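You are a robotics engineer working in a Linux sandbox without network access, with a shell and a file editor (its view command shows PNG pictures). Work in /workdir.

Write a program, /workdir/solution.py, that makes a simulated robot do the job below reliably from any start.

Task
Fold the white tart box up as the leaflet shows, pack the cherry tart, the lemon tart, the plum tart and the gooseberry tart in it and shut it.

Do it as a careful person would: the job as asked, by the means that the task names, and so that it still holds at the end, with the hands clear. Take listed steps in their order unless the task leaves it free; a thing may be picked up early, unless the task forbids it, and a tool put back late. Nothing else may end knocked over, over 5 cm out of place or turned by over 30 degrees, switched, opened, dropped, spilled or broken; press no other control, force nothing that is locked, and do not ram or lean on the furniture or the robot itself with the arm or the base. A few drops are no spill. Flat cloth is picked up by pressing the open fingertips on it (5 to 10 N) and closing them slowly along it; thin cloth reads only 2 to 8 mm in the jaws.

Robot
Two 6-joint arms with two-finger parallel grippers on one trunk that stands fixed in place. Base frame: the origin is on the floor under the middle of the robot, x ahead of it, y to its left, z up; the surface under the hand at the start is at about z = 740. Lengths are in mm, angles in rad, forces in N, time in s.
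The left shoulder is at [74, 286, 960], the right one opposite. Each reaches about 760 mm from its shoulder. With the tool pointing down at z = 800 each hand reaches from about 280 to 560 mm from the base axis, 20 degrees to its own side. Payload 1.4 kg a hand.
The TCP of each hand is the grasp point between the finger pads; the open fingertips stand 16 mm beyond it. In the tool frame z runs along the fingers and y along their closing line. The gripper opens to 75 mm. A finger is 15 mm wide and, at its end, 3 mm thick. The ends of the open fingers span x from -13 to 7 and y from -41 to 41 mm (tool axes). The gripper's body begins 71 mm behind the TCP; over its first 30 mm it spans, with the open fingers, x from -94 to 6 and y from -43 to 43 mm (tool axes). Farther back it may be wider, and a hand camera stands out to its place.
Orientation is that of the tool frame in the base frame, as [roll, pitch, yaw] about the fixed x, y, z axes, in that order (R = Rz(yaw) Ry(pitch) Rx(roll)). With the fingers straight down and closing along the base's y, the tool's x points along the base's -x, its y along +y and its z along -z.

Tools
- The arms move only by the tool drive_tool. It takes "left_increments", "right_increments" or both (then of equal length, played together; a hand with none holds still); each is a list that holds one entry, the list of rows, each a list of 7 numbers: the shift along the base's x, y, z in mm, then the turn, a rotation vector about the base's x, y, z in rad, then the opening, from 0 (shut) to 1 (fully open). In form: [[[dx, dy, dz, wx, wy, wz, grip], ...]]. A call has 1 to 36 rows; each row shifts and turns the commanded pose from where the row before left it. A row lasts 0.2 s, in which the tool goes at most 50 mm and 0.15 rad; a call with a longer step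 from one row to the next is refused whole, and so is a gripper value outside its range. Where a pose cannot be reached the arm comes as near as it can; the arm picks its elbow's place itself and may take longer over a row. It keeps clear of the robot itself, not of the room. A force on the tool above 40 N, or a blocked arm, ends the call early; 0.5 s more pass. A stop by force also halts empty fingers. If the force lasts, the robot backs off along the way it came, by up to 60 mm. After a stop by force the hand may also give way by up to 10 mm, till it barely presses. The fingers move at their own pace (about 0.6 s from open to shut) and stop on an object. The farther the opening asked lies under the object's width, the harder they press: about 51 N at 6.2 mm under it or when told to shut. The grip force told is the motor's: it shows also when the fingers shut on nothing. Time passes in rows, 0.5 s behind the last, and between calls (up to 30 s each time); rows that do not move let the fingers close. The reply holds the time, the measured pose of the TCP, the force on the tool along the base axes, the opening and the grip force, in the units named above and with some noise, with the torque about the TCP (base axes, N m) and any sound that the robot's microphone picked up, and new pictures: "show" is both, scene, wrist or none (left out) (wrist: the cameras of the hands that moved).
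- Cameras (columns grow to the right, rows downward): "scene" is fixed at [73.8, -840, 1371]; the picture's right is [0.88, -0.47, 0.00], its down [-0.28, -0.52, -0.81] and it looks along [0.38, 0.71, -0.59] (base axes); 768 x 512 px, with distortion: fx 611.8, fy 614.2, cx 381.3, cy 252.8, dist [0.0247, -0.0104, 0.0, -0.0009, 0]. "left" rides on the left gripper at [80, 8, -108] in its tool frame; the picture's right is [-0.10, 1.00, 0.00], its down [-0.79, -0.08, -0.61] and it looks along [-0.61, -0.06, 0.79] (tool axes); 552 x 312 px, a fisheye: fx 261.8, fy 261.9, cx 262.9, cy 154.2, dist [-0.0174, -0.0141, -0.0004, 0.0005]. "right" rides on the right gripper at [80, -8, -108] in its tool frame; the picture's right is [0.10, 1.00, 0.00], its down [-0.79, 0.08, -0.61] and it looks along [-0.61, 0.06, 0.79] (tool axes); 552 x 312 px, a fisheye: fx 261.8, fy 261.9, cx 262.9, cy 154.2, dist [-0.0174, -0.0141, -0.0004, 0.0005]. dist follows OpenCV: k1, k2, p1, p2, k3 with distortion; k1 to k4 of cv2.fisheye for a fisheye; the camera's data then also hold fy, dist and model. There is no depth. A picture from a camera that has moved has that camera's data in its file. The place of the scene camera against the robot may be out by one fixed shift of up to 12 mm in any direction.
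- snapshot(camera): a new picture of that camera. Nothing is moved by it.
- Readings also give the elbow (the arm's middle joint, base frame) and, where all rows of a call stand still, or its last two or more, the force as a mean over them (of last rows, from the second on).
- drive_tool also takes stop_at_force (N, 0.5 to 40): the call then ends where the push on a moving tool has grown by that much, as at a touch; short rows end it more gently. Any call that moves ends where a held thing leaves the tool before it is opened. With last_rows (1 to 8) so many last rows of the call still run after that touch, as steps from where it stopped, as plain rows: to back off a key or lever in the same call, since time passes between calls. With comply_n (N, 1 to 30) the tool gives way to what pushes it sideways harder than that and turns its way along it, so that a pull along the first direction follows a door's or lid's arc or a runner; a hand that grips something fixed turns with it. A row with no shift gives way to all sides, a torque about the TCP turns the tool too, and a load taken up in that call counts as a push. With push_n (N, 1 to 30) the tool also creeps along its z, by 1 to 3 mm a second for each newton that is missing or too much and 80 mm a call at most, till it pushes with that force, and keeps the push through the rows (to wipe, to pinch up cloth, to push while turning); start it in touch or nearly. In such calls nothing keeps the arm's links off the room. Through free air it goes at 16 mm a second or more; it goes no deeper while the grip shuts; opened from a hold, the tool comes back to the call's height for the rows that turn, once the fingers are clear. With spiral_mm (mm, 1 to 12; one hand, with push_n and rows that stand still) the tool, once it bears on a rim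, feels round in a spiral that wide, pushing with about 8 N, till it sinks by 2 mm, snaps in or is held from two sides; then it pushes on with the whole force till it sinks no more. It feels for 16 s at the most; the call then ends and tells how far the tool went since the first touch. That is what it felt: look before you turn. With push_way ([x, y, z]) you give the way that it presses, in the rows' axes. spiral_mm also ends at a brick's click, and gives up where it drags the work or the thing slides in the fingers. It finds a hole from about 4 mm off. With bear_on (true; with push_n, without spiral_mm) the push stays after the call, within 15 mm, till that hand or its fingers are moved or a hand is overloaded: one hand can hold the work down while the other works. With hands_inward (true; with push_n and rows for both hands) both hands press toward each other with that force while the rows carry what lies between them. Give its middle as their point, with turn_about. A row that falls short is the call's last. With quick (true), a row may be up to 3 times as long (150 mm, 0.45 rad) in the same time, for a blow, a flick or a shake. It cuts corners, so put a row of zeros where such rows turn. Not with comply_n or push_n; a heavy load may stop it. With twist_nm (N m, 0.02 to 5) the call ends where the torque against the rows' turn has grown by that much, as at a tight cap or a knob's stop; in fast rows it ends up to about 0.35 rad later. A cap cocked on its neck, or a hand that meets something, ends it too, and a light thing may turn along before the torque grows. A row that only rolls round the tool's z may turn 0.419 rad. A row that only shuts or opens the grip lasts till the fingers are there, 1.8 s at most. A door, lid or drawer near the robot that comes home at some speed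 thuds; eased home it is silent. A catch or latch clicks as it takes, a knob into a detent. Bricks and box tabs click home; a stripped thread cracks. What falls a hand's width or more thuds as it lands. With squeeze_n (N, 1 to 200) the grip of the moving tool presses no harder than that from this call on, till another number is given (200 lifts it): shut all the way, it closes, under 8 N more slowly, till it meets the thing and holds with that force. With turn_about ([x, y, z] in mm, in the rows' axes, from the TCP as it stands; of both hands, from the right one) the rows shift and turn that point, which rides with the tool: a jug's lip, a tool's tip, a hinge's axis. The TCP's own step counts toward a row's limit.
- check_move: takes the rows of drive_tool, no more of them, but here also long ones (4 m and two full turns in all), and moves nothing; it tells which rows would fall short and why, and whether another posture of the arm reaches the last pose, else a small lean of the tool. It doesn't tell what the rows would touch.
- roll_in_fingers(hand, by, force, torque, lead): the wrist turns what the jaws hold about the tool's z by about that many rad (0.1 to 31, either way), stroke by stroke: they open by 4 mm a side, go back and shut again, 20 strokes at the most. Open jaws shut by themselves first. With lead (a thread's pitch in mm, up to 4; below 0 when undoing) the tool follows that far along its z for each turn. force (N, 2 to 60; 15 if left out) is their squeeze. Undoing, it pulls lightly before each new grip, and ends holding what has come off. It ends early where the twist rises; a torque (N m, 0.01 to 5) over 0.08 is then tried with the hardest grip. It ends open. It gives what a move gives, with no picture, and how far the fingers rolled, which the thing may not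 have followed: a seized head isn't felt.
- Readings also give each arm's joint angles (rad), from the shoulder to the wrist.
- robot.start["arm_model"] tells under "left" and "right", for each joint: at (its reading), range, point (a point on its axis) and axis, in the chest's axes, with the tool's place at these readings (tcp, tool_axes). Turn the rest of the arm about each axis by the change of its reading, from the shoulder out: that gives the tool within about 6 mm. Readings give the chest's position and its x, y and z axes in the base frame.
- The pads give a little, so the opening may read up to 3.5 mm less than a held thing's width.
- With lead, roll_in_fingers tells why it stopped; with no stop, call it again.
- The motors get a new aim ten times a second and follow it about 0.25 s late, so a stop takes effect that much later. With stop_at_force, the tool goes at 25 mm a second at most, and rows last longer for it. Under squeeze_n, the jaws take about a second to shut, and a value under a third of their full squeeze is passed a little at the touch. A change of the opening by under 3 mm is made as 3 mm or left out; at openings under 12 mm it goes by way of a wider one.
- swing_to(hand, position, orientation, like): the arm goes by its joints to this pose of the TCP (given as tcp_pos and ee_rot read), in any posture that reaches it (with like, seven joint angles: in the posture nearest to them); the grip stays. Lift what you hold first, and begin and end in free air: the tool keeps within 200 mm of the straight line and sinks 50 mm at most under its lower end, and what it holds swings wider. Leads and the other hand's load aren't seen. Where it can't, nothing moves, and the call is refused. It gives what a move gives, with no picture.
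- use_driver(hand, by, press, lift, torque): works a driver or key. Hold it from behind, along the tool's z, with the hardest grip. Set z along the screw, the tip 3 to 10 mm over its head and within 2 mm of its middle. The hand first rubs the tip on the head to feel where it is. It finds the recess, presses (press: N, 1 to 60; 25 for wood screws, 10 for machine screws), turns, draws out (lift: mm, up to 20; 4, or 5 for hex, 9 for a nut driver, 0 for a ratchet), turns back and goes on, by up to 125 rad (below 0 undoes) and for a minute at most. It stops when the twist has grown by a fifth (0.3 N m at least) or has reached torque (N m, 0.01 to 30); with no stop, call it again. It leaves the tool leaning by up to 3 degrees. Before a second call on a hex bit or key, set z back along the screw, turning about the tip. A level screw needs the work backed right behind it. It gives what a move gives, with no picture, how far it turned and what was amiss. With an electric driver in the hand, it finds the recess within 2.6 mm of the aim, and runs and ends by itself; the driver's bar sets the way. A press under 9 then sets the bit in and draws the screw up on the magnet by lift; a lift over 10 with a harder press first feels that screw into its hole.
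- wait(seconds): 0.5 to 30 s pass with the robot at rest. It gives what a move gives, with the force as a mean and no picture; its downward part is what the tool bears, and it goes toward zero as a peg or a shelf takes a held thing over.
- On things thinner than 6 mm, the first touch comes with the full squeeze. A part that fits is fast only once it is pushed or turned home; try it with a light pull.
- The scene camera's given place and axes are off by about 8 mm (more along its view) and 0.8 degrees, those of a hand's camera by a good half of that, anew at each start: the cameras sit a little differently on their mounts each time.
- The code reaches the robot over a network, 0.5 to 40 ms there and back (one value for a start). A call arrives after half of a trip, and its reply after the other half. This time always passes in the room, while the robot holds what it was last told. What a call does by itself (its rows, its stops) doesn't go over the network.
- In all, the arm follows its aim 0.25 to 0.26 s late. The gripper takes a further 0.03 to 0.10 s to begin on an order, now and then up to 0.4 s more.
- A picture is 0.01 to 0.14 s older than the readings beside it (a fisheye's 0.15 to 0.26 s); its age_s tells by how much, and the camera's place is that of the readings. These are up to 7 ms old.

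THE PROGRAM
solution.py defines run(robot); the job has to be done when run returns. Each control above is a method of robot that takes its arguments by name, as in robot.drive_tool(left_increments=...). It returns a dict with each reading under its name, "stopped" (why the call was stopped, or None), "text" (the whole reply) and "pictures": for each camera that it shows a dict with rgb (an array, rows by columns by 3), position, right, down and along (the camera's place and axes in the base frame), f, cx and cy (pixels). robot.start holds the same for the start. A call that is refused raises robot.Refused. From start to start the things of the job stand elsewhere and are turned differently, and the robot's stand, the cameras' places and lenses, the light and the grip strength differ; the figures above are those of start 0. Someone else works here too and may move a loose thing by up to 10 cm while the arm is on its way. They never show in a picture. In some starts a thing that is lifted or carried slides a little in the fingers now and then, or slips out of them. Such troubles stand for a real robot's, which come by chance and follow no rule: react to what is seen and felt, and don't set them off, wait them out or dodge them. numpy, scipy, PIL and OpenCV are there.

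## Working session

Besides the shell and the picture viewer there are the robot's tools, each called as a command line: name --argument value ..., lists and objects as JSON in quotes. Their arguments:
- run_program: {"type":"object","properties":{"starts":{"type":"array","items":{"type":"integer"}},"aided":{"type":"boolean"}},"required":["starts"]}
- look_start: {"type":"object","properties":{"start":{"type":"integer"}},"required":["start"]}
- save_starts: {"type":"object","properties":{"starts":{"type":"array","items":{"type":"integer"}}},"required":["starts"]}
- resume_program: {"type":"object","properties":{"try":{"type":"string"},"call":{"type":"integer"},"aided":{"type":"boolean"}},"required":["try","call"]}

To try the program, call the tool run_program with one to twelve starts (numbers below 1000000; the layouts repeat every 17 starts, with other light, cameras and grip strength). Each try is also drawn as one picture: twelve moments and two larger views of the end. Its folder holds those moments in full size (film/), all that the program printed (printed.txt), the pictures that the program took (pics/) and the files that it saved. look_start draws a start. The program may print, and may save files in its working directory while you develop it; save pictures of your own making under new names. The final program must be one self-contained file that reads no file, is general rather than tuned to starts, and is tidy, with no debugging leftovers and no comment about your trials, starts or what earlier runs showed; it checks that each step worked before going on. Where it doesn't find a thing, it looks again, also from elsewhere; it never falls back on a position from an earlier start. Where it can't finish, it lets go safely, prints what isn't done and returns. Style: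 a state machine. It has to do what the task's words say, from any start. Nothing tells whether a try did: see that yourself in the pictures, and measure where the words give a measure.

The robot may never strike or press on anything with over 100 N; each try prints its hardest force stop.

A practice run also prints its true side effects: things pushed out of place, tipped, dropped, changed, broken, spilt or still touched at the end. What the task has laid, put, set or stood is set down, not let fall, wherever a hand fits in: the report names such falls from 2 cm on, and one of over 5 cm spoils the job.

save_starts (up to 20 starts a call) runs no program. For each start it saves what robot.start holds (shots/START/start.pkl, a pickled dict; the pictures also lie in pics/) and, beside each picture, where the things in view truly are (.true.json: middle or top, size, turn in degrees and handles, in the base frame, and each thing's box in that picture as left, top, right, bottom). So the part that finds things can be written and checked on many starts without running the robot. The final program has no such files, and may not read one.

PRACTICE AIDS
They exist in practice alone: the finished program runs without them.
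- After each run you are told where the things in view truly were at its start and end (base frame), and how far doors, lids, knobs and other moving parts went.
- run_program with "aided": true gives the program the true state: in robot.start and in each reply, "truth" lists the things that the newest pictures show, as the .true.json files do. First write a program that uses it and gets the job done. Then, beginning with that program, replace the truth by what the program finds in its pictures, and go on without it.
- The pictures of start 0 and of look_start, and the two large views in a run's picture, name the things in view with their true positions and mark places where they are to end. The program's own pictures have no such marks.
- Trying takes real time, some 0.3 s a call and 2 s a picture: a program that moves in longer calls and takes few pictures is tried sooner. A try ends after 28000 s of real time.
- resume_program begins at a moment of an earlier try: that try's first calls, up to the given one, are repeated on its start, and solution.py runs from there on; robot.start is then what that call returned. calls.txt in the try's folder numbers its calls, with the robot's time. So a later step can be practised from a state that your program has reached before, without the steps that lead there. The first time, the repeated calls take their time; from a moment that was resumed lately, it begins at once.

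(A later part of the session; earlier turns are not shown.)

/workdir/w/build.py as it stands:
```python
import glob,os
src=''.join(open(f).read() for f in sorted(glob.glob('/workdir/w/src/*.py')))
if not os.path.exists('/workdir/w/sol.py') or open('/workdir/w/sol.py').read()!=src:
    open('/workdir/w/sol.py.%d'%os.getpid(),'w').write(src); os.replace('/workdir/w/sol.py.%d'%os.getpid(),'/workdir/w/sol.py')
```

```bash
cd /workdir/w; cat src/e_job.py
```

```text
# ---------------------------------------------------------------- planning and looking

def gap(a, b):
    """The least distance between the hulls of the two arms, each in several postures."""
    return (cdist(a.reshape(-1, 3), b.reshape(-1, 3))
            - np.tile(HULL_RADIUS, len(a))[:, None] - np.tile(HULL_RADIUS, len(b))).min()


def beyond(*parts):
    return np.linalg.norm(np.maximum(parts, 0), axis=0)


CARD_SQUEEZE, TART_SQUEEZE = 28, 3
TRAVEL_HEIGHTS, CARRY_HEIGHTS = (110, 165, 220, 275), (48, 85)
APPROACHES = ([[spot] for spot in ((0, 150), (90, 150), (-90, 150), (150, 30), (-150, 30), (175, -30))]
              + [[(u, -250), (u, v)] for u in (150, 175, 200, 225, -150, -175) for v in (-90, -20)])
CARTON_LOOKOUTS = ((400, 190), (340, 230), (440, 170))
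TABLE_LOOKOUTS = ((350, 200, -10, -20), (260, 300, 0, -20), (450, 380, 0, 20), (400, 230, -10, 0),
                  (350, 420, 15, -20), (480, 250, 0, 30), (380, 300, -25, 10))


class Worker(Rig):
    """Chooses among plans, travels between them, and looks for the carton and the tarts."""

    def __init__(self, robot):
        super().__init__(robot)
        self.carton_seen = False
        self.cramped = False
        self.false_alarms = 0
        self.rounds = 0
        self.dropped = {}

    def clearance(self, arm, hulls, touched=(), tart=None):
        """The least distance from an arm in these postures to its shoulder, the leaflet, the tarts and the carton."""
        x, y, z = np.moveaxis(hulls, -1, 0)
        gaps = [self.table.from_leaflet(hulls) + 15,
                beyond(np.hypot(x - arm.root[0], y - arm.root[1]) - 62, 860 - z) + 99 * (HULL_LINK > 0),
                z - TABLE + 99 * (HULL[:, 5] != 0) + 8]
        gaps += [beyond(np.hypot(x - foot[0], y - foot[1]) - TART_RADIUS, z - foot[2] - TART_HEIGHT) + 6
                 for name, foot in self.table.feet().items() if name != tart]
        return min((np.array(gaps) - HULL_RADIUS).min(), self.box.gap(hulls, touched))

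    def room(self, plan):
        """The least margin, roughly in mm, that a plan keeps to the arm's limits and to what is around."""
        arm, least, hulls, told = self.arms[plan.hand], 40, [], []
        for way in plan.ways():
            q, torque, room = arm.solve(way)
            pins = way.force[2] < -4 and way.at[2] < TABLE + 15
            least = min(least, room, self.table.from_edge(way.at) - 9 if pins else room)
            if least < 0:
                return least
            hulls.append(arm.hull(q, way.opening))
            told += [arm.hull(arm.told(q, torque), way.opening)] if torque.any() else []
        plan.hulls = np.array(hulls + told)
        trunk = beyond(plan.hulls[..., 0] - 170, np.abs(plan.hulls[..., 2] - 825) - 40) - HULL_RADIUS
        return min(least, trunk.min(), self.clearance(arm, np.array(hulls), plan.touched, getattr(plan, 'tart', None)))

    def ranked(self, plans):
        return sorted((x for x in ((self.room(p), p) for p in plans) if x[0] > 0), key=lambda x: -x[0])

    def accept(self, options, enough):
        """The best option of the first group that has one with room enough, or else the best of all."""
        most, best = 0, None
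        for group in options:
            most, best = max([(most, best)] + list(group), key=lambda x: x[0])
            if most > enough:
                break
        if not best:
            self.cramped = True
            raise Upset
        return best

    def choose(self, groups, enough=12):
        return self.accept((self.ranked(group) for group in groups), enough)

    def choose_pair(self, helpers, groups, enough=12):
        """Plans for a helping hand and a working hand that leave room for each other."""
        helping = functools.cache(lambda hand: self.ranked(helpers(hand)))
        return self.accept(([(min(room, spare, gap(helper.hulls, plan.hulls)), (helper, plan))
                             for room, plan in self.ranked(group)[:6] for spare, helper in helping(other(plan.hand))]
                            for group in groups), enough)

    def above(self, hand, way, height):
        """The way point lifted to a height, and drawn back as far as the arm needs for that."""
        way = way._replace(at=way.at + Z * max(0, TABLE + height - way.at[2]), force=np.zeros(3))
        inward = unit((self.arms[hand].root - way.at) * (1, 1, 0))
        for back, lean in sorted(itertools.product(range(0, 130, 10), range(0, 41, 4)), key=lambda x: x[0] + 3 * x[1]):
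            drawn = way._replace(at=way.at + back * inward, R=turn(np.cross(Z, inward), lean) @ way.R)
            if self.arms[hand].solve(drawn)[2] > 6:
                return drawn
        return way

    def passage(self, hand, start, goal):
        """The two ends of a swing that is high enough to clear the carton."""
        arm, options = self.arms[hand], []
        for height in TRAVEL_HEIGHTS:
            ends = [self.above(hand, way, height) for way in (start, goal)]
            hulls = [arm.hull(q, OPEN) for q in np.linspace(*(arm.solve(way)[0] for way in ends), 14)]
            options.append((self.box.gap(np.array(hulls), ()), ends))
            if options[-1][0] > 32:
                break
        return max(options, key=lambda x: x[0])[1]

    def go(self, goals):
        now = {h: self.arms[h].here(goals[h].point) for h in goals}
        if any(np.linalg.norm(now[h].at - g.at) > 45 or np.linalg.norm(rotvec(now[h].R @ g.R.T)) > 0.5
               for h, g in goals.items()):
            ends = {h: self.passage(h, now[h], g) for h, g in goals.items()}
            self.follow({h: [ends[h][0]] for h in goals})
            self.swing({h: ends[h][1] for h in goals})
        laden = any(arm.holding for arm in self.arms.values())
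        self.follow({h: [g, g] for h, g in goals.items()}, squeeze_n=TART_SQUEEZE if laden else 200)

    def routes(self, hand, goal, height):
        """Routes at this height: to a place on the table, or to the carton's side and only there up and over it."""
        start = self.arms[hand].here(goal.point)
        low = lambda way: self.above(hand, way._replace(at=way.at * (1, 1, 0)), height)
        if not self.in_carton(goal.at):
            yield Route(hand, [start, low(start), low(goal), goal])
        for spots, yaw in itertools.product(APPROACHES, range(-90, 121, 30)):
            vias = [low(start._replace(at=self.box.at(*spot, 0), R=turn(Z, yaw) @ start.R)) for spot in spots]
            for share in (0, 0.3):
                top = self.above(hand, blend(vias[-1], goal, share), min(goal.at[2] - TABLE, 118))
                yield Route(hand, [start, low(start), *vias, top, goal])

    def carry(self, hand, goals):
        """Takes a tart to the last of these goals, by the lowest and shortest route that keeps well off everything."""
        feet = list(self.table.feet().values())
        things = np.vstack([self.box.marks()] + [foot + TART_HEIGHT * Z for foot in feet])
        width, half = TART_RADIUS * np.repeat((1, 2), (len(OWNER), len(feet))), TART_HEIGHT / 2
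        heights, most, best = CARRY_HEIGHTS * (not self.in_carton(self.arms[hand].tcp)), 4, None
        for route in (route for height in heights for goal in goals
                      for route in sorted(self.routes(hand, goal, height), key=lambda route: route.length)):
            line = route.line()
            inland = self.table.from_edge(line)
            away = beyond(cdist(line[:, :2], things[:, :2]) - width, np.abs(line[:, 2:] - half - things[:, 2]) - half).min()
            if inland.min() > min(30, inland[0], inland[-1]) - 1 and 2 * away > most + 3:
                room = self.room(route)
                margin = room > 0 and min(2 * away, 15 + 3 * room, self.box.gap(route.hulls, ()))
                if margin > most + 3:
                    most, best = margin, route
            if most > 25:
                break
        if best:
            self.follow({hand: best.corners + goals[-1:]})

    def park(self, *hands):
        goals = {h: Way(vec(290, 400 * arm.side, 960), ori(0, 10), OPEN) for h, arm in self.arms.items()
                 if h in hands and (arm.tcp[2] < 950 or arm.tcp[1] * arm.side < 350)}
        if goals:
            self.go(goals)

    def open_up(self, *hands):
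        """Opens the jaws where they are, so that they take no card along."""
        self.follow({h: [self.arms[h].here()._replace(opening=max(AJAR, self.arms[h].asked))] * 4 for h in hands})

    def withdraw(self):
        """Lifts the hands off whatever they are at."""
        self.open_up(*HANDS)
        self.follow({h: [self.above(h, arm.here(), 110)] for h, arm in self.arms.items()})

    def release(self, plan, step=12):
        """Takes a hand off its work, whatever stops it on the way."""
        if not self.follow({plan.hand: plan.leave}, step=step):
            self.open_up(plan.hand)
            self.back_off({plan.hand: plan.leave[-1]})

    def back_off(self, goals):
        """Takes hands that were stopped into free air, and finds out where their commands stand."""
        self.swing(goals)
        self.settle(goals)

    def lookout(self, hand, x, y, yaw, pitch):
        arm = self.arms[hand]
        for height in (200, 250, 300):
            way = self.above(hand, Way(vec(x, y, TABLE), ori(yaw * arm.side, pitch), OPEN), height)
            if self.box.gap(arm.hull(arm.solve(way)[0], OPEN)[None], ()) > 60:
                break
        return way

    def look(self, hand):
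        """Finds the carton in a picture; upsets the step if it is not about where it was thought to be.

        The oftener it was missed and then found unmoved, the poorer a picture of it will do.
        """
        box, view = self.box, self.view(hand)
        before = copy.copy(box)
        if not box.see_carton(hand, view, GOOD_FIT - 0.2 * self.false_alarms):
            box.search({hand: view}, 70, 16)
            if not box.see_carton(hand, view, CLEAR_FIT):
                box.origin, box.R = before.origin, before.R
                self.carton_seen = False
        if not self.carton_seen or np.linalg.norm(box.origin - before.origin) > 30 or abs(box.yaw - before.yaw) > 10:
            raise Upset
        return view

    def survey(self, reach, twist):
        """Finds the carton anew, from high up and with every hand that is free."""
        box, arms = self.box, {h: arm for h, arm in self.arms.items() if not arm.holding}
        for x, y in CARTON_LOOKOUTS:
            self.go({h: self.lookout(h, x, box.at(0, -60, 0)[1] + y * arm.side, -10, 0) for h, arm in arms.items()})
            views, before = {h: self.view(h) for h in arms}, copy.copy(box)
            box.search(views, reach, twist)
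            self.carton_seen = any([box.see_carton(h, views[h]) for h in arms])
            if self.carton_seen:
                unmoved = np.linalg.norm(box.origin - before.origin) < 8 and abs(box.yaw - before.yaw) < 3
                self.false_alarms = unmoved * (self.false_alarms + 1)
                return self.park(*arms)
            box.origin, box.R = before.origin, before.R
        raise Trouble('the carton is not to be seen')

    def find_tarts(self, chart=False):
        """Looks over the table from more and more places, until all tarts that are not packed have been seen.

        One that has left the jaws may lie face down near there; a fair view of its filling counts for more than that.
        """
        table, best = self.table, {}
        wanted = [name for name in FILLINGS if name not in table.packed]
        aside, self.rounds = (0, 1, -1)[self.rounds % 3], self.rounds + 1
        table.upturned.clear()
        for count, (x, y, yaw, pitch) in enumerate(TABLE_LOOKOUTS):
            self.go({h: self.lookout(h, x, (y + 45 * abs(aside)) * a.side, yaw + 20 * aside, pitch)
                     for h, a in self.arms.items()})
            for hand in HANDS:
                view = self.view(hand)
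                if chart:
                    table.chart(hand, view)
                for name in wanted:
                    sightings = [(*table.match(hand, view, name, vec(480, 0, TABLE), 620), False)]
                    if name in self.dropped:
                        foot, score = table.match(hand, view, None, self.dropped[name], 220)
                        sightings.append((foot, 0.12 + 0.4 * score, True))
                    for foot, score, upturned in sightings:
                        if score > best.get(name, (0.4,))[0]:
                            best[name] = score, foot, upturned
            if count >= 3 * chart and len(best) == len(wanted) and min(seen[0] for seen in best.values()) > 0.65:
                break
        table.tarts = {name: foot for name, (_, foot, _) in best.items()}
        table.upturned = {name for name, (_, _, upturned) in best.items() if upturned}
        self.park(*HANDS)

    def spot_tart(self, hand, name):
        """Finds a tart near its known place in a new picture; gives how far it was from there."""
        table, view = self.table, self.view(hand)
        before = table.tarts.pop(name)
        foot, score = table.match(hand, view, name, before, 130)
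        shift = np.linalg.norm(foot - before)
        if score < (0.15 if shift < 25 else 0.7 if name in table.upturned else 0.4):
            raise Upset
        table.tarts[name] = foot
        if name in table.upturned:
            self.dropped[name] = foot
        return shift

    def in_carton(self, foot):
        return np.abs((foot - self.box.origin) @ self.box.R)[:2].max() < 75

    def count_packed(self, hand, view):
        """Notes which tarts stand in their slots, and where the others in the carton are.

        They may stand farther from their slots once no more room is needed for another.
        """
        box, table, spots = self.box, self.table, {}
        for name in FILLINGS:
            foot, score = table.match(hand, view, name, box.at(0, 0, CARD), 75)
            if score > 0.28 and self.in_carton(foot):
                table.packed.pop(name, None)
                table.tarts[name], spots[name] = foot, (foot - box.origin) @ box.R
        for name, spot in spots.items():
            if cdist([spot], SLOTS).min() < (12 if len(spots) == len(FILLINGS) else 9):
                table.packed[name] = spot
                del table.tarts[name]
```

```bash
cd /workdir/w; sed -n 1,300p src/f_steps.py
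```

```text
# ---------------------------------------------------------------- the steps

DRAG_SHARE = 0.6
TOUCH = 2.3
LOCKED = {'front': (90, 2), 'rim': (81, 2), 'inner': (99, 2), 'near side': (89, 2), 'far side': (89, 2),
          'near front ear': (90, 2), 'far front ear': (90, 2)}
SPRUNG = [{'front': (front, 6), 'rim': (rim, 3), 'inner': (inner, 6)}
          for front in (18, 34, 52) for rim, inner in ((3, 33), (5, 58), (36, 72))]
TUCKED = {'back': (87, 2), 'lid': (85, 4), 'flap': (93, 3)}
OPEN_LIDS = [{'back': (back, 7), 'lid': (lid, 7), 'flap': (flap, 8)}
             for back in (28, 44, 60, 75) for lid in (14, 30, 46, 62) for flap in (50, 78)]


class Folder(Worker):
    """The steps of the job. Each makes one attempt, and tells whether the step is seen to be done."""

    def __init__(self, robot):
        super().__init__(robot)
        self.goal = None
        self.bite, self.bitten, self.topped_up = None, Counter(), Counter()
        self.presses = self.lid_presses = 0
        self.tucked = False
        self.grasp_pitch, self.shifts = 0, Counter()

    def find_things(self):
        box = self.box
        self.survey(200, 44)
        for hand, v in (('right', -150), ('left', 20)):
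            self.park(other(hand))
            for yaw, height in ((25, 110), (-15, 60)):
                way = Way(box.at(-30, v, height), box.R @ ori(yaw * self.arms[hand].side, 10), OPEN)
                self.go({hand: self.above(hand, way, height)})
                box.see_carton(hand, self.view(hand))
        self.find_tarts(chart=True)
        nearest = np.clip(self.table.edge + 92, 369, 416)
        self.goal = min((vec(nearest + x, y, TABLE) for x in range(0, 34, 11) for y in range(-25, 36, 15)), key=self.drawback)
        return True

    def needs_drag(self, goal):
        """The blank is still flat, and lies too far off for a side to be raised."""
        origin = self.box.origin
        return (not handles(self.box) and np.linalg.norm((goal - origin)[:2]) > 45
                and (origin[0] > 495 or self.cramped or self.bitten.total() > 8))

    def sweep(self, goal):
        """The carton's edges on its way to a place, where it stands square to the robot. A drag does not turn it."""
        box, unturned = self.box, DRAG_SHARE * self.needs_drag(goal)
        return np.array([box.moved(k * (goal - box.origin), -np.interp(k, (unturned, 1), (0, box.yaw))).marks()
                         for k in np.linspace(0, 1, 12)])

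    def in_the_way(self, goal):
        sweep = self.sweep(goal)
        away = lambda foot: np.linalg.norm(sweep - foot, axis=2).min(1) - TART_RADIUS
        return [name for name, foot in self.table.tarts.items()
                if not self.in_carton(foot) and (away(foot)[-1] < 30 or away(foot)[2:].min() < 8)]

    def drawback(self, goal):
        """What speaks against working at a place: the arms' reach, the leaflet and the tarts."""
        return (abs(goal[0] - 380) / 15 + max(0, goal[0] - 402) / 5 + abs(goal[1] - 5) / 30 + len(self.in_the_way(goal))
                + max(0, 50 - self.table.from_leaflet(self.sweep(goal)[-1]).min()) / 8)

    def misplaced(self):
        if not handles(self.box):
            return self.needs_drag(self.goal)
        off = np.linalg.norm((self.goal - self.box.origin)[:2]) + 2.5 * abs(self.box.yaw)
        return off > (8 if self.cramped else 42) or bool(self.cramped and self.in_the_way(self.goal))

    def grip_card(self, plan, ways, **pace):
        """Shuts the jaws on a panel. If there is none between them, the folds that it hangs on are in doubt."""
        hand, box = plan.hand, self.box
        self.settle({hand: plan.near})
        self.follow({hand: ways}, squeeze_n=CARD_SQUEEZE, **pace)
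        if plan.panel and not 1 < self.arms[hand].opening < 8:
            self.follow({hand: [plan.near] * 3 + [plan.hover]}, step=12)
            for fold in FOLDS:
                if fold.index in PANELS[plan.panel].chain and not (self.locked() and fold.name in LOCKED):
                    box.expect(fold.name, box[fold.name], 10, (max(box[fold.name] - 45, 0), 105))
            raise Upset

    def lead(self, plan, seconds):
        """Takes a panel in the jaws, leads it on, and holds it there till its crease has set."""
        self.grip_card(plan, plan.take)
        self.follow({plan.hand: plan.work}, step=10)
        self.robot.wait(seconds=seconds)
        self.release(plan)

    def move_carton(self):
        """Sets aside a tart that is in the way or, once none is, slides the carton to its place."""
        for name in self.in_the_way(self.goal)[:1]:
            return self.move_tart(name, self.asides)
        return self.carry_carton() if handles(self.box) else self.drag_blank()

    def drag_blank(self):
        box = self.box
        shift = DRAG_SHARE * (self.goal - box.origin) * (1, 1, 0)
        plan = self.choose(drags(box, shift))
        hand = plan.hand
        self.park(other(hand))
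        self.go({hand: plan.hover._replace(opening=OPEN)})
        self.look(hand)
        plan = Drag(box, shift, *plan.variant)
        self.grip_card(plan, plan.take, step=6)
        self.push_along(hand, plan.work, 11)
        box.origin = box.origin + shift - self.arms[hand].shortfall(plan.work[-1])[0] * (1, 1, 0)
        self.release(plan)
        box.loosen(shift=10, yaw=4)
        self.cramped = False
        self.look(hand)

    def carry_carton(self):
        box = self.box
        plan = self.choose(carries(box, self.goal))
        hand = plan.hand
        self.park(other(hand))
        self.go({hand: plan.hover})
        self.look(hand)
        plan = Carry(box, self.goal, *plan.variant)
        self.follow({hand: [plan.hover, blend(plan.near, plan.hover, 0.6)]})
        self.grip_card(plan, plan.take)
        self.follow({hand: plan.work}, step=10, twist=0.04)
        self.settle({hand: plan.work[-1]})
        self.release(plan, 15)
        box.origin, box.R = self.goal + (box.origin[2] - TABLE) * Z, turn(Z, -box.yaw) @ box.R
        box.loosen(shift=8, yaw=4, folds=1)
        self.cramped = False
        self.look(hand)

    def crease(self, names, wanted):
        """Bites a panel over, unless it already stands up by itself.

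        A bite that gains nothing gives way to another, and a panel that stays just short is let be in the end.
        """
        box, plan = self.box, self.bite
        plan = Bite(box, plan.name, *plan.variant) if plan and plan.name in names else None
        fresh = lambda plan: self.bitten[plan.attempt] < 3 or self.cramped
        if not plan or self.room(plan) < 12 or not fresh(plan):
            plan = self.choose(filter(fresh, group) for group in bites(box, [plan.name] if plan else names))
        self.bite, name, hand = plan, plan.name, plan.hand
        self.park(other(hand))
        self.go({hand: plan.hover})
        self.look(hand)
        start = reach_and_bend(box, name)[1]
        if start > wanted - 2 * self.topped_up[name, wanted]:
            return True
        plan = Bite(box, name, *plan.variant)
        if self.room(plan) < 0 or not fresh(plan):
            return False
        self.bitten[plan.attempt] += 1
        self.topped_up[name, wanted] += start > wanted - 8
        self.follow({hand: [plan.hover]})
        self.settle({hand: plan.near})
        bent = self.follow({hand: plan.land}, step=8) and self.follow({hand: plan.work}, step=8, squeeze_n=plan.squeeze)
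        if bent and (plan.reached > 120 or name == 'rim'):
            self.robot.wait(seconds=25)
        if not (bent and self.follow({hand: plan.leave}, step=10, squeeze_n=200)):
            self.back_off({hand: plan.leave[-1]})
        box.loosen(shift=5, yaw=2, folds=0.5)
        rest = max(start, rest_angle(plan.reached))
        if name == 'rim':
            box.expect('rim', 0.1 * rest, 3)
            box.expect('inner', 0.9 * rest, 8, (-3, 0.9 * rest + 18))
        else:
            box.expect(name, rest, 10, (max(start - 27, 0), rest + 18))
        return False

    def raise_side(self, name):
        return self.box[name] > 78 and not self.box.ranges or self.crease([name], 78)

    @contextlib.contextmanager
    def team_up(self, helpers, groups):
        """One hand presses the carton down, and the other comes to where its work begins."""
        box, (hold, plan) = self.box, self.choose_pair(helpers, groups)
        self.park(plan.hand)
        self.go({hold.hand: hold.hover})
        self.look(hold.hand)
        hold, stood = type(hold)(box, *hold.variant), {name: box[name] for name in hold.touched}
        self.follow({hold.hand: [hold.hover, blend(hold.near, hold.hover, 0.55)]})
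        self.grip_card(hold, hold.take, step=6, twist=0.05)
        for name in stood:
            box.expect(name, 90, 2)
        try:
            self.go({plan.hand: plan.hover})
            yield hold, plan
        finally:
            self.release(hold, 15)
            box.loosen(shift=3, yaw=1.5, folds=1)
            for name, angle in stood.items():
                box.expect(name, angle, 3)

    def fold_ear(self, name):
        box = self.box
        if box[name] > 80 and not box.ranges:
            return True
        places = {'left': (40, 112, 170), 'right': (-40, -120, -230)}
        with self.team_up(lambda hand: holds(box, hand, places[hand]), ear_twists(box, name)) as (_, plan):
            hand = plan.hand
            self.look(hand)
            plan = EarTwist(box, name, *plan.variant)
            self.follow({hand: [plan.hover, plan.near._replace(at=plan.near.at + 30 * Z)]})
            self.lead(plan, 20)
        box.expect(name, 85, 10, (0, 110))
        self.look(hand)
        self.topped_up[name] += 1
        return box[name] > 83 - 3 * self.topped_up[name]

    def lift(self, wall, places):
        """Raises a wall by a panel that hangs on it."""
        box = self.box
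        with self.team_up(lambda hand: holds(box, hand, places, 15), lifts(box, wall)) as (_, plan):
            hand = plan.hand
            self.look(hand)
            plan = Lift(box, wall, *plan.variant)
            self.follow({hand: [plan.hover, blend(plan.near, plan.hover, 0.55)]})
            self.lead(plan, 15)
        return plan

    def raise_front(self):
        box = self.box
        if box['front'] < 20:
            rest, inner = self.lift('front', (-30, -50)).rest, box['inner']
            box.guesses = [{'front': (front, 4), 'rim': (box['rim'], 2), 'inner': (bent, 6)} for front, bent in (
                (rest, min(inner, 0.4 * inner + 32)), (rest / 2, inner), (box['front'], inner))]
            self.view_front()
        return box['front'] >= 20

    def view_front(self):
        """Looks at the front wall from outside and above, where its three folds can be told apart."""
        box = self.box
        self.park('right')
        self.go({'left': self.above('left', Way(box.at(-50, 185, 0), box.R @ turn(X, -42) @ ori(0, -5), OPEN), 100)})
        self.look('left')

    def crease_back(self):
        box = self.box
        if box['back'] < 10:
            plan = self.lift('back', (20, 35))
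            wing = plan.panel
            box.expect('back', plan.rest, 8, (0, 48))
            box.expect(wing, box[wing], 8, (box[wing] - 24, box[wing] + 9))
            self.look(plan.hand)
        return box['back'] >= 10

    def lock_front(self):
        """The side that leans out more is held upright, which gives the front wall a firm stop."""
        box = self.box
        if self.locked():
            return True
        sides = [name for name in SIDES if box[name] < min(box[side] for side in SIDES) + 1.5]
        with self.team_up(lambda hand: braces(box, sides, hand), wall_rolls(box)) as (brace, plan):
            hand = plan.hand
            self.look(hand)
            plan = WallRoll(box, *plan.variant)
            if not (self.roll_wall(plan) and self.follow({brace.hand: [brace.ease]}) and self.press_tabs(plan)):
                self.open_up(hand)
                self.back_off({hand: plan.leave[-1]})
        if self.clicks > 1:
            box.guesses = [LOCKED]
            self.look(hand)
        else:
            box.guesses = [LOCKED] + SPRUNG
            self.view_front()
        return self.locked()

    def locked(self):
        """The front wall stands by itself, and its tabs have clicked or will go no deeper."""
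        return self.box['front'] > 80 and (self.clicks > 1 or self.presses > 2)

    def roll_wall(self, plan):
        """Rolls the inner wall down and pinches it, again and again until the hand has sunk right over the wall."""
        hand = plan.hand
        if plan.stand:
            self.clicks = self.presses = 0
        self.follow({hand: [plan.hover._replace(opening=45)] * 2})
        self.settle({hand: plan.near})
        going = self.push_along(hand, plan.stand, 12, squeeze_n=CARD_SQUEEZE)
        for first in (0, 1, 1, 1):
            going = going and self.push_along(hand, plan.roll[first:], 18) and self.insist({hand: plan.pinch}, step=8)
            if self.arms[hand].shortfall(plan.pinch[0])[0][2] > -9:
                break
        return going

    def press_tabs(self, plan):
        """Presses on the rim while the jaws ease their hold on the walls, until both tabs have clicked."""
        hand = plan.hand
        self.presses += 1
        going = self.insist({hand: plan.tilt}, step=8, twist=0.06)
        for way in plan.press:
            if going and self.clicks < 2:
                going = self.insist({hand: [way] * 5})
        return going and self.insist({hand: plan.tilt[:1]}) and self.insist({hand: plan.leave}, step=12, squeeze_n=200)

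    def raise_lid(self):
        box = self.box
        if box['back'] > 34:
            return True
        leaning = lambda hand: [hold for hold in holds(box, hand, (45,), 15) if abs(hold.variant[4]) > 20]
        with self.team_up(leaning, lid_pushes(box, False)) as (_, plan):
            plan = LidPush(box, False, *plan.variant)
```

```bash
cd /workdir/w; sed -n 300,607p src/f_steps.py
```

```text
            plan = LidPush(box, False, *plan.variant)
            self.follow({plan.hand: [plan.hover, plan.near] + plan.work + [plan.home]}, step=12)
            self.robot.wait(seconds=25)
            self.release(plan, 15)
        box.guesses = [{'back': (back, 7), 'lid': (15, 8)} for back in (44, 54, 32, 18)]
        self.park(plan.hand)
        self.view_inside()
        return box['back'] > 34

    def view_inside(self):
        self.park('right')
        self.go({'left': self.above('left', Way(self.box.at(10, 30, 0), self.box.R @ ori(-60, 0), OPEN), 135)})
        self.count_packed('left', self.look('left'))

    def asides(self, name, arm, pitch):
        """Ways to set a tart down on bare table, off the carton's path and apart from the other tarts."""
        foot, spots = self.table.tarts[name], self.table.free_spots(50)[::7]
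        others = [at for key, at in self.table.tarts.items() if key != name] + [arm.root]
        spots = spots[(cdist(spots, self.sweep(self.goal)[:, ::4].reshape(-1, 3)).min(1) > TART_RADIUS + 55)
                      & (cdist(spots, others).min(1) > 105)]
        reach, easy = np.linalg.norm((spots - arm.root)[:, :2], axis=1), np.interp(pitch, (-28, 0, 60), (270, 400, 490))
        cost = np.linalg.norm(spots - foot, axis=1) + 2 * np.maximum(np.abs(reach - easy) - 50, 0)
        return [plan for spot in spots[np.argsort(cost)[:30:6]] for plan in grasps(spot, name, arm, pitch, OPEN, (0,))]

    def slots(self, name, arm, pitch):
        """Ways to set a tart down in a slot that no other tart is in."""
        others = [foot for key, foot in self.table.feet().items() if key != name] + [arm.root]
        feet = [foot for foot in map(self.box.at, SLOTS) if cdist([foot], others).min() > 2 * TART_RADIUS + 1]
        return [plan for foot in feet for plan in boxed_grasps(self.box, foot, name, arm, pitch)]

    def tart_moves(self, name, places):
        """Pairs of a grasp and a way to set the tart down, with the hand as upright as its reach allows.

        A very slanted hand only brings a tart to a better place, and counts for less the oftener that was done.
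        """
        foot = self.table.tarts[name]
        across = lambda arm: (self.box.origin - foot)[1] * arm.side
        arms = sorted((arm for arm in self.arms.values() if across(arm) < 120), key=across)
        for arm, pitch in itertools.product(arms, (5, 18, -12, 30, 40, 50, 58, -28)):
            takes = self.ranked(boxed_grasps(self.box, foot, name, arm, pitch) if self.in_carton(foot)
                                else grasps(foot, name, arm, pitch, OPEN))
            upright = -20 < pitch < 45
            puts = self.ranked((places if upright else self.asides)(name, arm, pitch)) if takes else []
            most = 40 if upright else max(1, 11 - 5 * self.shifts[name])
            yield [(min(takes[0][0], room, most), (takes[0][1], put)) for room, put in puts[:1]]

    def move_tart(self, name, places):
        take, put = self.accept(self.tart_moves(name, places), 14)
        if self.pick_up(take):
            self.set_down(put)

    def pick_up(self, take):
        """Lifts a tart, unless it turns out to stand elsewhere or higher than it was thought to.

        Fingertips that touch the table would stick and then shut with a jerk, so such a grasp is given up.
        """
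        name, hand, arm, tarts = take.tart, take.hand, self.arms[take.hand], self.table.tarts
        self.park(other(hand))
        self.go({hand: take.hover})
        if self.spot_tart(hand, name) > 25:
            return None
        take = type(take)(tarts[name], *take.variant)
        self.settle({hand: take.near})
        if take.variant[3] < 35 and self.spot_tart(hand, name) > 12:
            return None
        take = type(take)(tarts[name], *take.variant)
        self.follow({hand: [take.near]})
        self.settle({hand: take.down})
        if arm.borne < TOUCH:
            self.follow({hand: [arm.here()._replace(opening=TART_GAP)] * 12}, squeeze_n=TART_SQUEEZE)
        if arm.borne >= TOUCH:
            tarts[name] = take.foot + np.clip(2.5 - arm.shortfall(take.down)[0][2], 2.5, 7) * Z
            self.follow({hand: [arm.here()._replace(opening=take.down.opening)] * 4 + [take.near]})
            return None
        arm.holding, self.grasp_pitch = name, take.variant[3]
        del tarts[name]
        self.check_grip(arm)
        self.follow({hand: [blend(take.down, take.near, 0.7)]}, step=12)
        return take

    def let_down(self, hand, way):
        """Eases the held tart onto what is under it, and opens the jaws."""
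        arm = self.arms[hand]
        self.check_grip(arm)
        self.settle({hand: way._replace(at=way.at + 6 * Z)})
        self.follow({hand: [way] * 3}, step=3)
        if np.linalg.norm(arm.shortfall(way)[0]) > 12:
            raise Upset
        arm.holding = None
        self.follow({hand: [way] * 4})

    def check_grip(self, arm):
        """Waits for the jaws to come to rest on the tart; upsets the step if it is not between them."""
        for _ in range(5):
            if 36 < arm.opening < 56 and arm.grip > 0.7:
                return
            self.follow({arm.name: [arm.here()] * 5})
        self.dropped[arm.holding], arm.holding = arm.tcp * (1, 1, 0) + TABLE * Z, None
        self.follow({arm.name: [arm.here()._replace(opening=OPEN)] * 4})
        raise Upset

    def set_down(self, put):
        box, name, hand, arm = self.box, put.tart, put.hand, self.arms[put.hand]
        boxed, spot = self.in_carton(put.foot), (put.foot - box.origin) @ box.R
        self.park(other(hand))
        self.check_grip(arm)
        goals = [put.near, put.hover] if boxed else [put.near]
        self.carry(hand, goals)
        self.check_grip(arm)
        self.go({hand: goals[-1]})
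        view = self.look(hand) if boxed else self.view(hand)
        put = Grasp(box.at(spot) if boxed else put.foot, *put.variant, self.grip_point(hand, view))
        self.follow({hand: [put.hover if boxed else put.near]})
        self.settle({hand: put.near})
        self.let_down(hand, put.down)
        self.follow({hand: [put.near, put.hover]}, step=15)
        self.table.tarts[name] = put.foot
        if boxed:
            self.view_inside()
        else:
            self.shifts[name] += 1
            self.spot_tart(hand, name)

    def grip_point(self, hand, view):
        """Where the middle of the held tart's top is in the tool's frame."""
        arm = self.arms[hand]
        tcp, R = arm.forward(arm.true_joints())[:2]
        foot, score = self.table.match(hand, view, arm.holding, tcp + R @ GRIP - TART_HEIGHT * Z, 24)
        slid = (foot + TART_HEIGHT * Z - tcp) @ R - GRIP
        return GRIP + unit(slid) * max(0, np.linalg.norm(slid) - 4) * (score > 0.5)

    def flip_places(self, name, arm, pitch):
        """Ways to set a tart down where the hand has room to lean both ways."""
        spots = self.table.free_spots(50)[::19]
        spots = spots[np.argsort(np.linalg.norm(spots - vec(370, 440 * arm.side, TABLE), axis=1))[:8]]
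        return [plan for spot in spots for plan in grasps(spot, name, arm, pitch, OPEN, (0,))]

    def turn_over(self, name):
        """Sets a tart that lies face down on its base again, after taking it to where there is room for that."""
        free = self.table.free_spots(38)
        options = self.ranked(plan for plan in flips(self.table.tarts[name], name)
                              if cdist([plan.landing], free).min() < 2 * CELL)
        if not options or options[0][0] < 10 - 5 * self.topped_up[name]:
            self.topped_up[name] += 1
            return self.move_tart(name, self.flip_places)
        plan = self.pick_up(options[0][1])
        if plan:
            self.follow({plan.hand: plan.tip}, twist=0.08)
            self.let_down(plan.hand, plan.on_edge)
            self.follow({plan.hand: [plan.on_edge] * 5 + [plan.leave]}, step=15)

    def pack(self):
        """Sees to one more tart: first one that stands askew in the carton, then the farthest, last one face down."""
        tarts, upturned = self.table.tarts, self.table.upturned
        reach = lambda foot: min(np.linalg.norm(foot - arm.root) for arm in self.arms.values())
        name = max(tarts, key=lambda name: (name not in upturned, self.in_carton(tarts[name]), reach(tarts[name])),
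                   default=None)
        if name in upturned:
            self.turn_over(name)
        elif name:
            self.move_tart(name, self.slots)
        return len(self.table.packed) == len(FILLINGS)

    def lid_down(self):
        return self.box['back'] + self.box['lid'] > 160

    def shut(self):
        """Sees from behind how the lid stands; tucks it in if it is open, and else presses it home."""
        box = self.box
        box.guesses = [{}] + [TUCKED] * self.tucked + OPEN_LIDS
        self.park('left')
        self.go({'right': self.lookout('right', *box.at(20, -250, 0)[:2], -10, 0)})
        self.look('right')
        self.park('right')
        return self.press_lid() if self.lid_down() else self.tuck_lid()

    def tuck_lid(self):
        box = self.box
        stop, push = self.choose_pair(lambda hand: stops(box, hand), lid_pushes(box, True))
        tuck = self.choose(tucks(box))
        self.go({stop.hand: stop.hover})
        self.look(stop.hand)
        stop, push, tuck = Stop(box, *stop.variant), LidPush(box, True, *push.variant), Tuck(box, *tuck.variant)
        self.follow({stop.hand: [stop.hover, stop.near]})
        self.settle({stop.hand: stop.press})
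        self.go({push.hand: push.hover})
        going = (self.follow({push.hand: [push.near] + push.work[:4]}, step=12)
                 and self.push_along(push.hand, push.work[4:] + [push.home], 7))
        self.release(stop, 20)
        if going:
            self.swing({tuck.hand: tuck.hover._replace(at=tuck.hover.at + 50 * box.R @ Y)})
            self.follow({tuck.hand: [tuck.hover]})
            self.settle({tuck.hand: tuck.near})
            backing = lambda way: push.home._replace(force=box.R @ Y * max(0, -way.force @ box.R @ Y - 1))
            all(self.follow({tuck.hand: [way], push.hand: [backing(way)]}, step=6) for way in tuck.work)
        self.release(push, 15)
        if going:
            self.release(tuck)
        self.follow({h: [self.above(h, arm.here(), 230)] for h, arm in self.arms.items()})
        box.loosen(shift=6, yaw=2, folds=1)
        self.tucked, self.lid_presses = True, 0

    def press_lid(self):
        """Presses the lid till it is seen to lie level; a tart that shows means that it is not down after all."""
        box = self.box
        self.go({'left': self.above('left', Way(box.at(-65, 65, 0), box.R @ ori(0, 0), OPEN), 150)})
        box.guesses = [{'back': (88, 1.5), 'lid': (lid, 3), 'flap': (180 - lid, 3)} for lid in (84, 89, 94)]
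        view = self.look('left')
        if any(self.table.match('left', view, name, box.at(0, 0, CARD), 75)[1] > 0.4 for name in FILLINGS):
            self.tucked = False
            box.expect('lid', 15, 20)
            return False
        if self.lid_presses and box['back'] + box['lid'] > 179 - 2 * self.lid_presses and box.fit > SURE_FIT:
            return True
        plan = self.choose(lid_presses(box))
        self.follow({plan.hand: [plan.hover, plan.near]})
        self.push_along(plan.hand, plan.work, 12)
        self.robot.wait(seconds=25)
        self.release(plan)
        box.loosen(shift=2, yaw=1)
        self.lid_presses += 1


# ---------------------------------------------------------------- the state machine

# The main line of states: what each is to do, the step with its arguments, and how often it may be tried.
STATES = [('find the things', Folder.find_things, (), 2),
          ('raise a side', Folder.crease, (SIDES, 50), 30),
          *[('raise the ' + name, Folder.raise_side, (name,), 30) for name in SIDES],
          *[('fold in the ' + name, Folder.fold_ear, (name,), 6) for name in EARS],
          ('crease the inner wall', Folder.crease, (['rim'], 58), 30),
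          ('raise the front wall', Folder.raise_front, (), 6),
          ('lock the front wall', Folder.lock_front, (), 6),
          *[('fold the ' + name, Folder.crease, ([name], 83), 30) for name in WINGS],
          ('fold the flap', Folder.crease, (['flap'], 45), 30),
          ('crease the back wall', Folder.crease_back, (), 6),
          ('raise the lid', Folder.raise_lid, (), 5),
          ('pack the tarts', Folder.pack, (), 36),
          ('shut the lid', Folder.shut, (), 14)]
DETOURS = {'find the carton again': 30, 'put the tart down': 8, 'find the tarts': 9, 'bring the carton within reach': 20}


class Job(Folder):
    """Goes through STATES in their order, by way of a detour whenever the carton or a tart is out of place."""

    def __init__(self, robot):
        super().__init__(robot)
        self.stage = 0
        self.tries = Counter()

    def next_state(self):
        carrying = [arm for arm in self.arms.values() if arm.holding]
        if self.stage and not self.carton_seen:
            return 'find the carton again', Job.survey, (140, 28)
        if carrying:
            return 'put the tart down', Job.put_down, (carrying[0],)
        if self.stage and len(self.table.feet()) < len(FILLINGS):
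            return 'find the tarts', Job.seek_tarts, ()
        if self.stage and not (self.box.ranges or self.lid_down()) and self.misplaced():
            return 'bring the carton within reach', Job.move_carton, ()
        return STATES[self.stage][:3]

    def seek_tarts(self):
        if self.box['back'] > 34:
            self.view_inside()
        if len(self.table.feet()) < len(FILLINGS):
            self.find_tarts()

    def put_down(self, arm, anywhere=False):
        """Sets down a tart that is still in the hand: in the carton if that can be done, or else on the table."""
        pitch = self.grasp_pitch
        self.table.tarts[arm.holding] = arm.tcp * (1, 1, 0) + TABLE * Z
        anywhere |= self.box['back'] < 34 or arm.holding in self.table.upturned or self.tries['put the tart down'] > 3
        groups = [self.slots, self.asides][anywhere:]
        put = self.choose(places(arm.holding, arm, pitch) for places in groups)
        del self.table.tarts[arm.holding]
        self.set_down(put)

    def advance(self):
        name, step, arguments = self.next_state()
        self.tries[name] += 1
        if self.tries[name] > DETOURS.get(name, STATES[self.stage][3]):
            raise Trouble('could not ' + name)
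        try:
            if step(self, *arguments) and name not in DETOURS:
                self.stage, self.cramped = self.stage + 1, False
        except Upset:
            self.withdraw()
        if self.carton_seen and step is not Job.survey:
            self.false_alarms = 0

    def work(self):
        try:
            while self.stage < len(STATES):
                self.advance()
            print('The box is folded, packed and shut.')
        except (Trouble, self.robot.Refused) as trouble:
            print('Stopped: %s. Not done: %s.' % (trouble, ', '.join(state[0] for state in STATES[self.stage:])))
        self.withdraw()
        for hand, arm in self.arms.items():
            with contextlib.suppress(Upset):
                if arm.holding:
                    self.put_down(arm, anywhere=True)
            self.park(hand)


def run(robot):
    Job(robot).work()
```

```bash
cd /workdir/w; grep -hE "!call|NO PLAN|UPSET|Stopped|Error|dry done|NO ROUTE" d1.txt d2.txt | cut -c1-200 | head; cat harness.py | head -120; cat x56.py; cat x59.py; cat lg.py
```

```text
10 dry done 685 calls 5124 rows 37 s
import sys,os,pickle,time,copy,glob,traceback
sys.path.insert(0,'/workdir/w'); exec(open('/workdir/w/build.py').read())
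import sol
from sol import *
np.set_printoptions(suppress=True,precision=1,linewidth=220)
SH={'right side':'near side','left side':'far side','right front ear':'near front ear','left front ear':'far front ear','right back ear':'near back ear','left back ear':'far back ear','front wall':'front','wall top':'rim','inner wall':'inner','back wall':'back','lid':'lid','right lid wing':'near wing','left lid wing':'far wing','lid flap':'flap'}
AB={n:''.join(w[0] for w in n.split()).upper() if ' ' in n else n[:2] for n in PANELS}
LOG=[None]
def log(*a,**k):
    if LOG[0]: print(*a,**k,file=LOG[0],flush=True)
    else: print(*a,**k)
class Tap:
    mute=()
    def __init__(s,robot,n=0):
        s.robot=robot; s.start=robot.start; s.Refused=robot.Refused; s.n=n; s.T={}; s.fresh=set(); s.fake=type(robot).__name__=='Fake'; s.t=0
        s.f=open('tap.pkl','wb'); s.note('start',{},robot.start)
        if not s.fake: LOG[0]=open('log.txt','w')
    def note(s,name,k,r):
        if r.get('truth'): s.fresh=set()
        for t in r.get('truth') or []:
            n=t['name'].replace('white tart box','').strip() or 'box'; n=SH.get(n,n); s.T[n]=t; s.fresh.add(n)
        pickle.dump((s.n,name,k,{a:b for a,b in r.items() if a!='pictures'}),s.f); s.f.flush(); s.r=r; s.t=r.get('t',s.t)
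        ex=[l for l in r.get('text','').split('\n') if l and not l.startswith(('t:','left_','right_','chest','head pan','left joints','right joints','pictures','stops so far','stopped in'))]
        if name=='drive_tool' and (ex or r.get('stopped')): log('    #%d >>'%s.n,r.get('stopped') or '',' | '.join(ex)[:200])
    def __getattr__(s,name):
        f=getattr(s.robot,name)
        def call(**k):
            s.n+=1; r=f(**k); s.note(name,k,r); return r
        return call
    def true(s,box=None,tol=0):
        b=s.T.get('box'); o=''
        if b:
            y=(b['yaw'])%360-180; c=np.array(b['centre'][:2])-turn(Z,y)[:2,1]*1.8
            o='(%.0f %.0f y%d%s)'%(*c,y,' tilt%d'%b['tilt'] if b['tilt'] else '')
        if box is not None: o+=' d(%+.0f %+.0f %+.1f)'%(*(box.origin[:2]-c),box.yaw-y) if b else ' est(%.0f %.0f %.1f)'%(*box.origin[:2],box.yaw)
        last=s.__dict__.setdefault('shown',{})
        for n in list(PANELS)[1:]:
            t=s.T[n]['now'] if n in s.fresh else None; e=box[n] if box is not None else t or 0
            if abs(e-last.get(n,(0,0))[0])>3 or t is not None and (abs(t-last.get(n,(0,0))[1])>3 or abs(t-e)>5) or tol<0 and abs(e)>2:
                o+=' %s=%s'%(AB[n],'?' if t is None else '%.0f'%t)+('/%.0f'%e if box is not None else '')+('!' if t is not None and abs(t-e)>7 else ''); last[n]=e,e if t is None else t
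        return o
    def peek(s,box=None,tag=''):
        s.snapshot(camera='scene'); log('    #%d %s'%(s.n,tag),s.true(box))
def save(job,tap):
    if tap.fake: return
    job.robot=None; pickle.dump(job,open('ck_%d.pkl'%tap.n,'wb')); job.robot=tap
def ck(run,n): return pickle.load(open(glob.glob('/workdir/runs/%s*/ck_%d.pkl'%(run,n))[0],'rb'))
def load(run,n,robot):
    job=ck(run,n); job.robot=Tap(robot,n); job.box.tap=None; job.__dict__.setdefault('dropped',{}); job.__dict__.setdefault('shifts',Counter()); job.table.__dict__.setdefault('upturned',set()); job.table.__dict__.setdefault('slant',0); job.__dict__.setdefault('false_alarms',0); job.box.__dict__.setdefault('glimpses',{})
    if job.robot.fake: robot.adopt(job)
    TAP[0]=job.robot; return job
def fresh(robot):
    TAP[0]=Tap(robot); return Job(TAP[0])
TAP=[None]
def calls(run):
    f=open(glob.glob('/workdir/runs/%s*/tap.pkl'%run)[0] if not os.path.exists('/workdir/runs/%s/tap.pkl'%run) else '/workdir/runs/%s/tap.pkl'%run,'rb')
    while True:
        try: yield pickle.load(f)
        except EOFError: return
def wrap(cls,name):
    def deco(f):
        old=getattr(cls,name); setattr(cls,name,lambda s,*a,**k:f(old,s,*a,**k))
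    return deco
@wrap(Rig,'view')
def _(old,j,hand):
    v=old(j,hand); t=j.robot
    if not t.fake: pickle.dump((t.n,hand,j.box,t.r['pictures'][hand],dict(t.T),set(t.fresh)),open('look_%d.pkl'%t.n,'wb'))
    return v
SHARES=[]
@wrap(Tracker,'trial')
def _(old,b,*a):
    r=old(b,*a); SHARES.append(r[:2]); return r
@wrap(Tracker,'see_carton')
def _(old,b,hand,view,*a):
    SHARES.clear(); r=old(b,hand,view,*a)
    if TAP[0]: log('    #%d %s %s%s'%(TAP[0].n,hand[0],'q' if r else 'FAIL','/'.join('%.2f'%x[0] for x in (SHARES if len(SHARES)<8 else [max(SHARES,key=lambda x:x[1]),SHARES[0],SHARES[1]]))),TAP[0].true(b))
    return r
@wrap(Worker,'accept')
def _(old,j,options,enough):
    seen=[]
    def spy():
        for g in options: g=list(g); seen.extend(g); yield g
    try: r=old(j,spy(),enough)
    except Upset: log('    NO PLAN'); raise
    fmt=lambda p:'%s%s'%(getattr(p,'name',''),tuple(round(x) if isinstance(x,float) else x for x in p.variant))
    log('    room %.0f'%max(x[0] for x in seen),*[fmt(p).replace("'","").replace(', ',',') for p in (r if isinstance(r,tuple) else [r])]); return r
def tarts(j):
    T=j.robot.T; o=''
    for n,f in j.table.feet().items():
        t=T.get(n+' tart'); o+=' %s%s'%(n[0].upper() if n in j.table.packed else n[0]+'~'*(n in j.table.upturned),'(%.0f %.0f)'%tuple(f[:2]))
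        if t and n+' tart' in j.robot.fresh:
            o+='d(%+.0f %+.0f)'%tuple(f[:2]-t['centre'][:2])+(' tilt%d'%t['tilt'] if t['tilt'] else '')
            if j.in_carton(f) and 'box' in T: o+='in(%.0f %.0f z%.0f)'%tuple((vec(*t['centre'])-T['box']['centre'])@turn(Z,T['box']['yaw']-180)+(0,1.8,0))
    return o
for nm in ('find_tarts','spot_tart','count_packed'):
    @wrap(Worker,nm)
    def _(old,j,*a,nm=nm,**k):
        try: return old(j,*a,**k)
        finally: log('    #%d %s'%(j.robot.n,nm),tarts(j))
@wrap(Folder,'grip_point')
def _(old,j,hand,view):
    r=old(j,hand,view); log('    grip',r,'w%.1f'%j.arms[hand].opening); return r
@wrap(Worker,'carry')
def _(old,j,hand,goal):
    f=j.follow; seen=[]
    j.follow=lambda p,**k:(seen.append(p),f(p,**k))[1]
    try: r=old(j,hand,goal)
    finally: del j.follow
    log('    carry',*(['(%.0f %.0f %.0f)'%tuple((w.at-j.box.origin)@j.box.R) for w in seen[0][hand][1:-1]] if seen else ['NO ROUTE'])); return r
STOP=[99]
@wrap(Job,'advance')
def _(old,j):
    if j.stage>=STOP[0]: raise Trouble('dev stop')
    save(j,j.robot); log('#%d t%.0f %s'%(j.robot.n,j.robot.t,j.next_state()[0]))
    if j.stage==1 and not j.tries['raise a side']: log('    goal',j.goal,'edge',j.table.edge,'%.2f'%j.table.slant,'in way',j.in_the_way(j.goal))
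    old(j)
@wrap(Worker,'withdraw')
def _(old,j):
    e=sys.exc_info()
    if e[0]: log('    UPSET in',' < '.join(f.name for f in traceback.extract_tb(e[2])[::-1][:4]))
from harness import *
for pre in sys.argv[1:]:
  for d in sorted(glob.glob('/workdir/runs/%s*'%pre)):
    if not os.path.exists(d+'/tap.pkl'): continue
    run=os.path.basename(d); cur=None; sq={}
    for n,name,k,r in calls(run):
        if name not in('drive_tool','swing_to'): continue
        hs=[h for h in HANDS if h+'_increments' in k] or [k.get('hand')]
        T={t['name'][:3]:t for t in r.get('truth') or [] if t['name'].endswith(' tart')}
        for h in hs:
            ask=75*k[h+'_increments'][0][-1][6] if h+'_increments' in k else None
            if cur is None and k.get('squeeze_n')==3 and ask is not None and ask<44 and T:
                tn=min(T,key=lambda t:np.linalg.norm(vec(*T[t]['centre'])-r[h+'_tcp_pos'])); cur=[h,tn,n,[]]
            if cur and cur[0]==h:
                if ask is not None and ask>50:
                    L=cur[3]; o=''; last=None
                    for e in L:
                        if last is None or abs(e[1]-last[1])>0.7 or e[2]>3.6 or (e[3] is not None and last[3] is not None and abs(e[3]-last[3])>3.5):
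                            o+=' [%d w%.1f g%.1f dz%s t%s]'%(e[0]-cur[2],e[1],e[2],'?' if e[3] is None else '%.0f'%e[3],e[4]); last=e
                    print(run.replace('_start','s'),cur[2],cur[0][0],cur[1],o); cur=None
                else:
                    t=T.get(cur[1]); cur[3].append((n,r[h+'_opening'],r[h+'_grip_force'],t and t['centre'][2]-r[h+'_tcp_pos'][2],t and t.get('tilt')))
from harness import *
for d in sorted(glob.glob('/workdir/runs/%s*'%sys.argv[1])):
    L=[l for l in open(d+'/log.txt') if 'head pan' not in l]; last=None; route=None
    import re
    for l in L:
        m=re.search(r'#\d+ [lr] \S+ \((-?\d+) (-?\d+) y(-?\d+)',l)
        if l.startswith('    room') and re.search('cherry|lemon|plum|goose',l): room=l.split()[-1]
        if 'carry (' in l or 'NO ROUTE' in l: route=l.strip()[6:]
        if 'spot_tart' in l and route and 'carry' not in l: route=None
        if m:
            now=np.array(list(map(int,m.groups())))
            if route and (len(sys.argv)>2 or np.abs(now-last).max()>1): print(d[-3:],now-last,room,route)
            route=None; last=now
import sys,glob,re,itertools
AB={'find the things':'find','raise a side':'S1','raise the far side':'FS','raise the near side':'NS','crease the inner wall':'in','raise the front wall':'fr','lock the front wall':'lock','fold the far wing':'FW','fold the near wing':'NW','fold the flap':'fl','crease the back wall':'ba','raise the lid':'lid','pack the tarts':'pack','shut the lid':'shut','press the lid home':'press','bring the carton within reach':'MOVE','find the carton again':'REFIND','put the tart down':'PUT','find the tarts':'TARTS'}
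verbose='-v' in sys.argv
for a in [a for a in sys.argv[1:] if a[0]!='-']:
  for d in sorted(glob.glob('/workdir/runs/%s*'%a.replace('s','_start')) if 's' not in a else glob.glob('/workdir/runs/'+a.replace('s','_start')),key=lambda d:int(d.split('start')[1])):
    L=open(d+'/log.txt').read().split('\n'); st=[]; odd=[]; cur=''; q=[]
    for l in L:
        m=re.match(r'#(\d+) t(\d+) (.*)',l)
        if m: cur=AB.get(m[3],'ear'); st.append((cur,m[1])); continue
        m=re.search(r' q([\d./]+)',l)
        if m: q.append(max(map(float,m[1].split('/'))))
        if re.search(r'FAIL|UPSET|NO PLAN|\d!|>>|tilt',l) and 'click' not in l and not l.startswith('END'):
            l=re.sub(r'; the commanded pose is now the measured one|stopped in |\(hand on something outside\)','',l.strip()); l=re.sub(r'\(-?\d+ -?\d+ y-?\d+\) ','',l); odd.append('   [%s] %s'%(cur,l[:130]))
    g=[(k,list(v)) for k,v in itertools.groupby(st,key=lambda x:x[0])]
    print(d.split('/')[-1],' '.join('%s%s'%(k,'*%d'%len(v) if len(v)>1 else '') for k,v in g)[:420],'minq',min(q or [0]))
    lim=40 if verbose else 6
    print('\n'.join(odd[:lim]+(['   ... %d more'%(len(odd)-lim)] if len(odd)>lim else []))) if odd else 0
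    cp=[l for l in L if 'count_packed' in l][-1:]
    if cp: print('   ',re.findall(r'([A-Za-z])\([^)]*\)d\([^)]*\)in(\([^)]*\))',cp[0]))
    try: print('   ',open(d+'/printed.txt').read().strip()[-300:].split('Not done')[0][-200:])
    except: pass
```

```bash
cd /workdir/w; grep -hE "!call|NO PLAN|UPSET|Stopped|Error|dry done|NO ROUTE" d1.txt | cut -c1-200 | head; tail -3 d1.txt | cut -c1-200; ps aux | grep dry2 | head -3; sed -i 's/ask<44/ask<46/' x56.py; cat ../solution.py
```

```text
agent     4685  0.0  0.0   7696  3204 ?        S    09:40   0:00 timeout 500 python dry2.py 8
agent     4780  0.0  0.0   4320  2636 ?        S    09:41   0:00 grep dry2
import sys; sys.path.insert(0,'/workdir/w')
from harness import *
def run(robot):
    j=fresh(robot); j.work(); finish(j)
```

```bash
cd /workdir/w; sleep 45; tail -3 d1.txt | cut -c1-200; ps aux | grep dry2 | head -3
```

```text
#692 t0 shut the lid
The box is folded, packed and shut.
8 dry done 691 calls 5035 rows 62 s
agent     4802  0.0  0.0   4320  2640 ?        S    09:42   0:00 grep dry2
```

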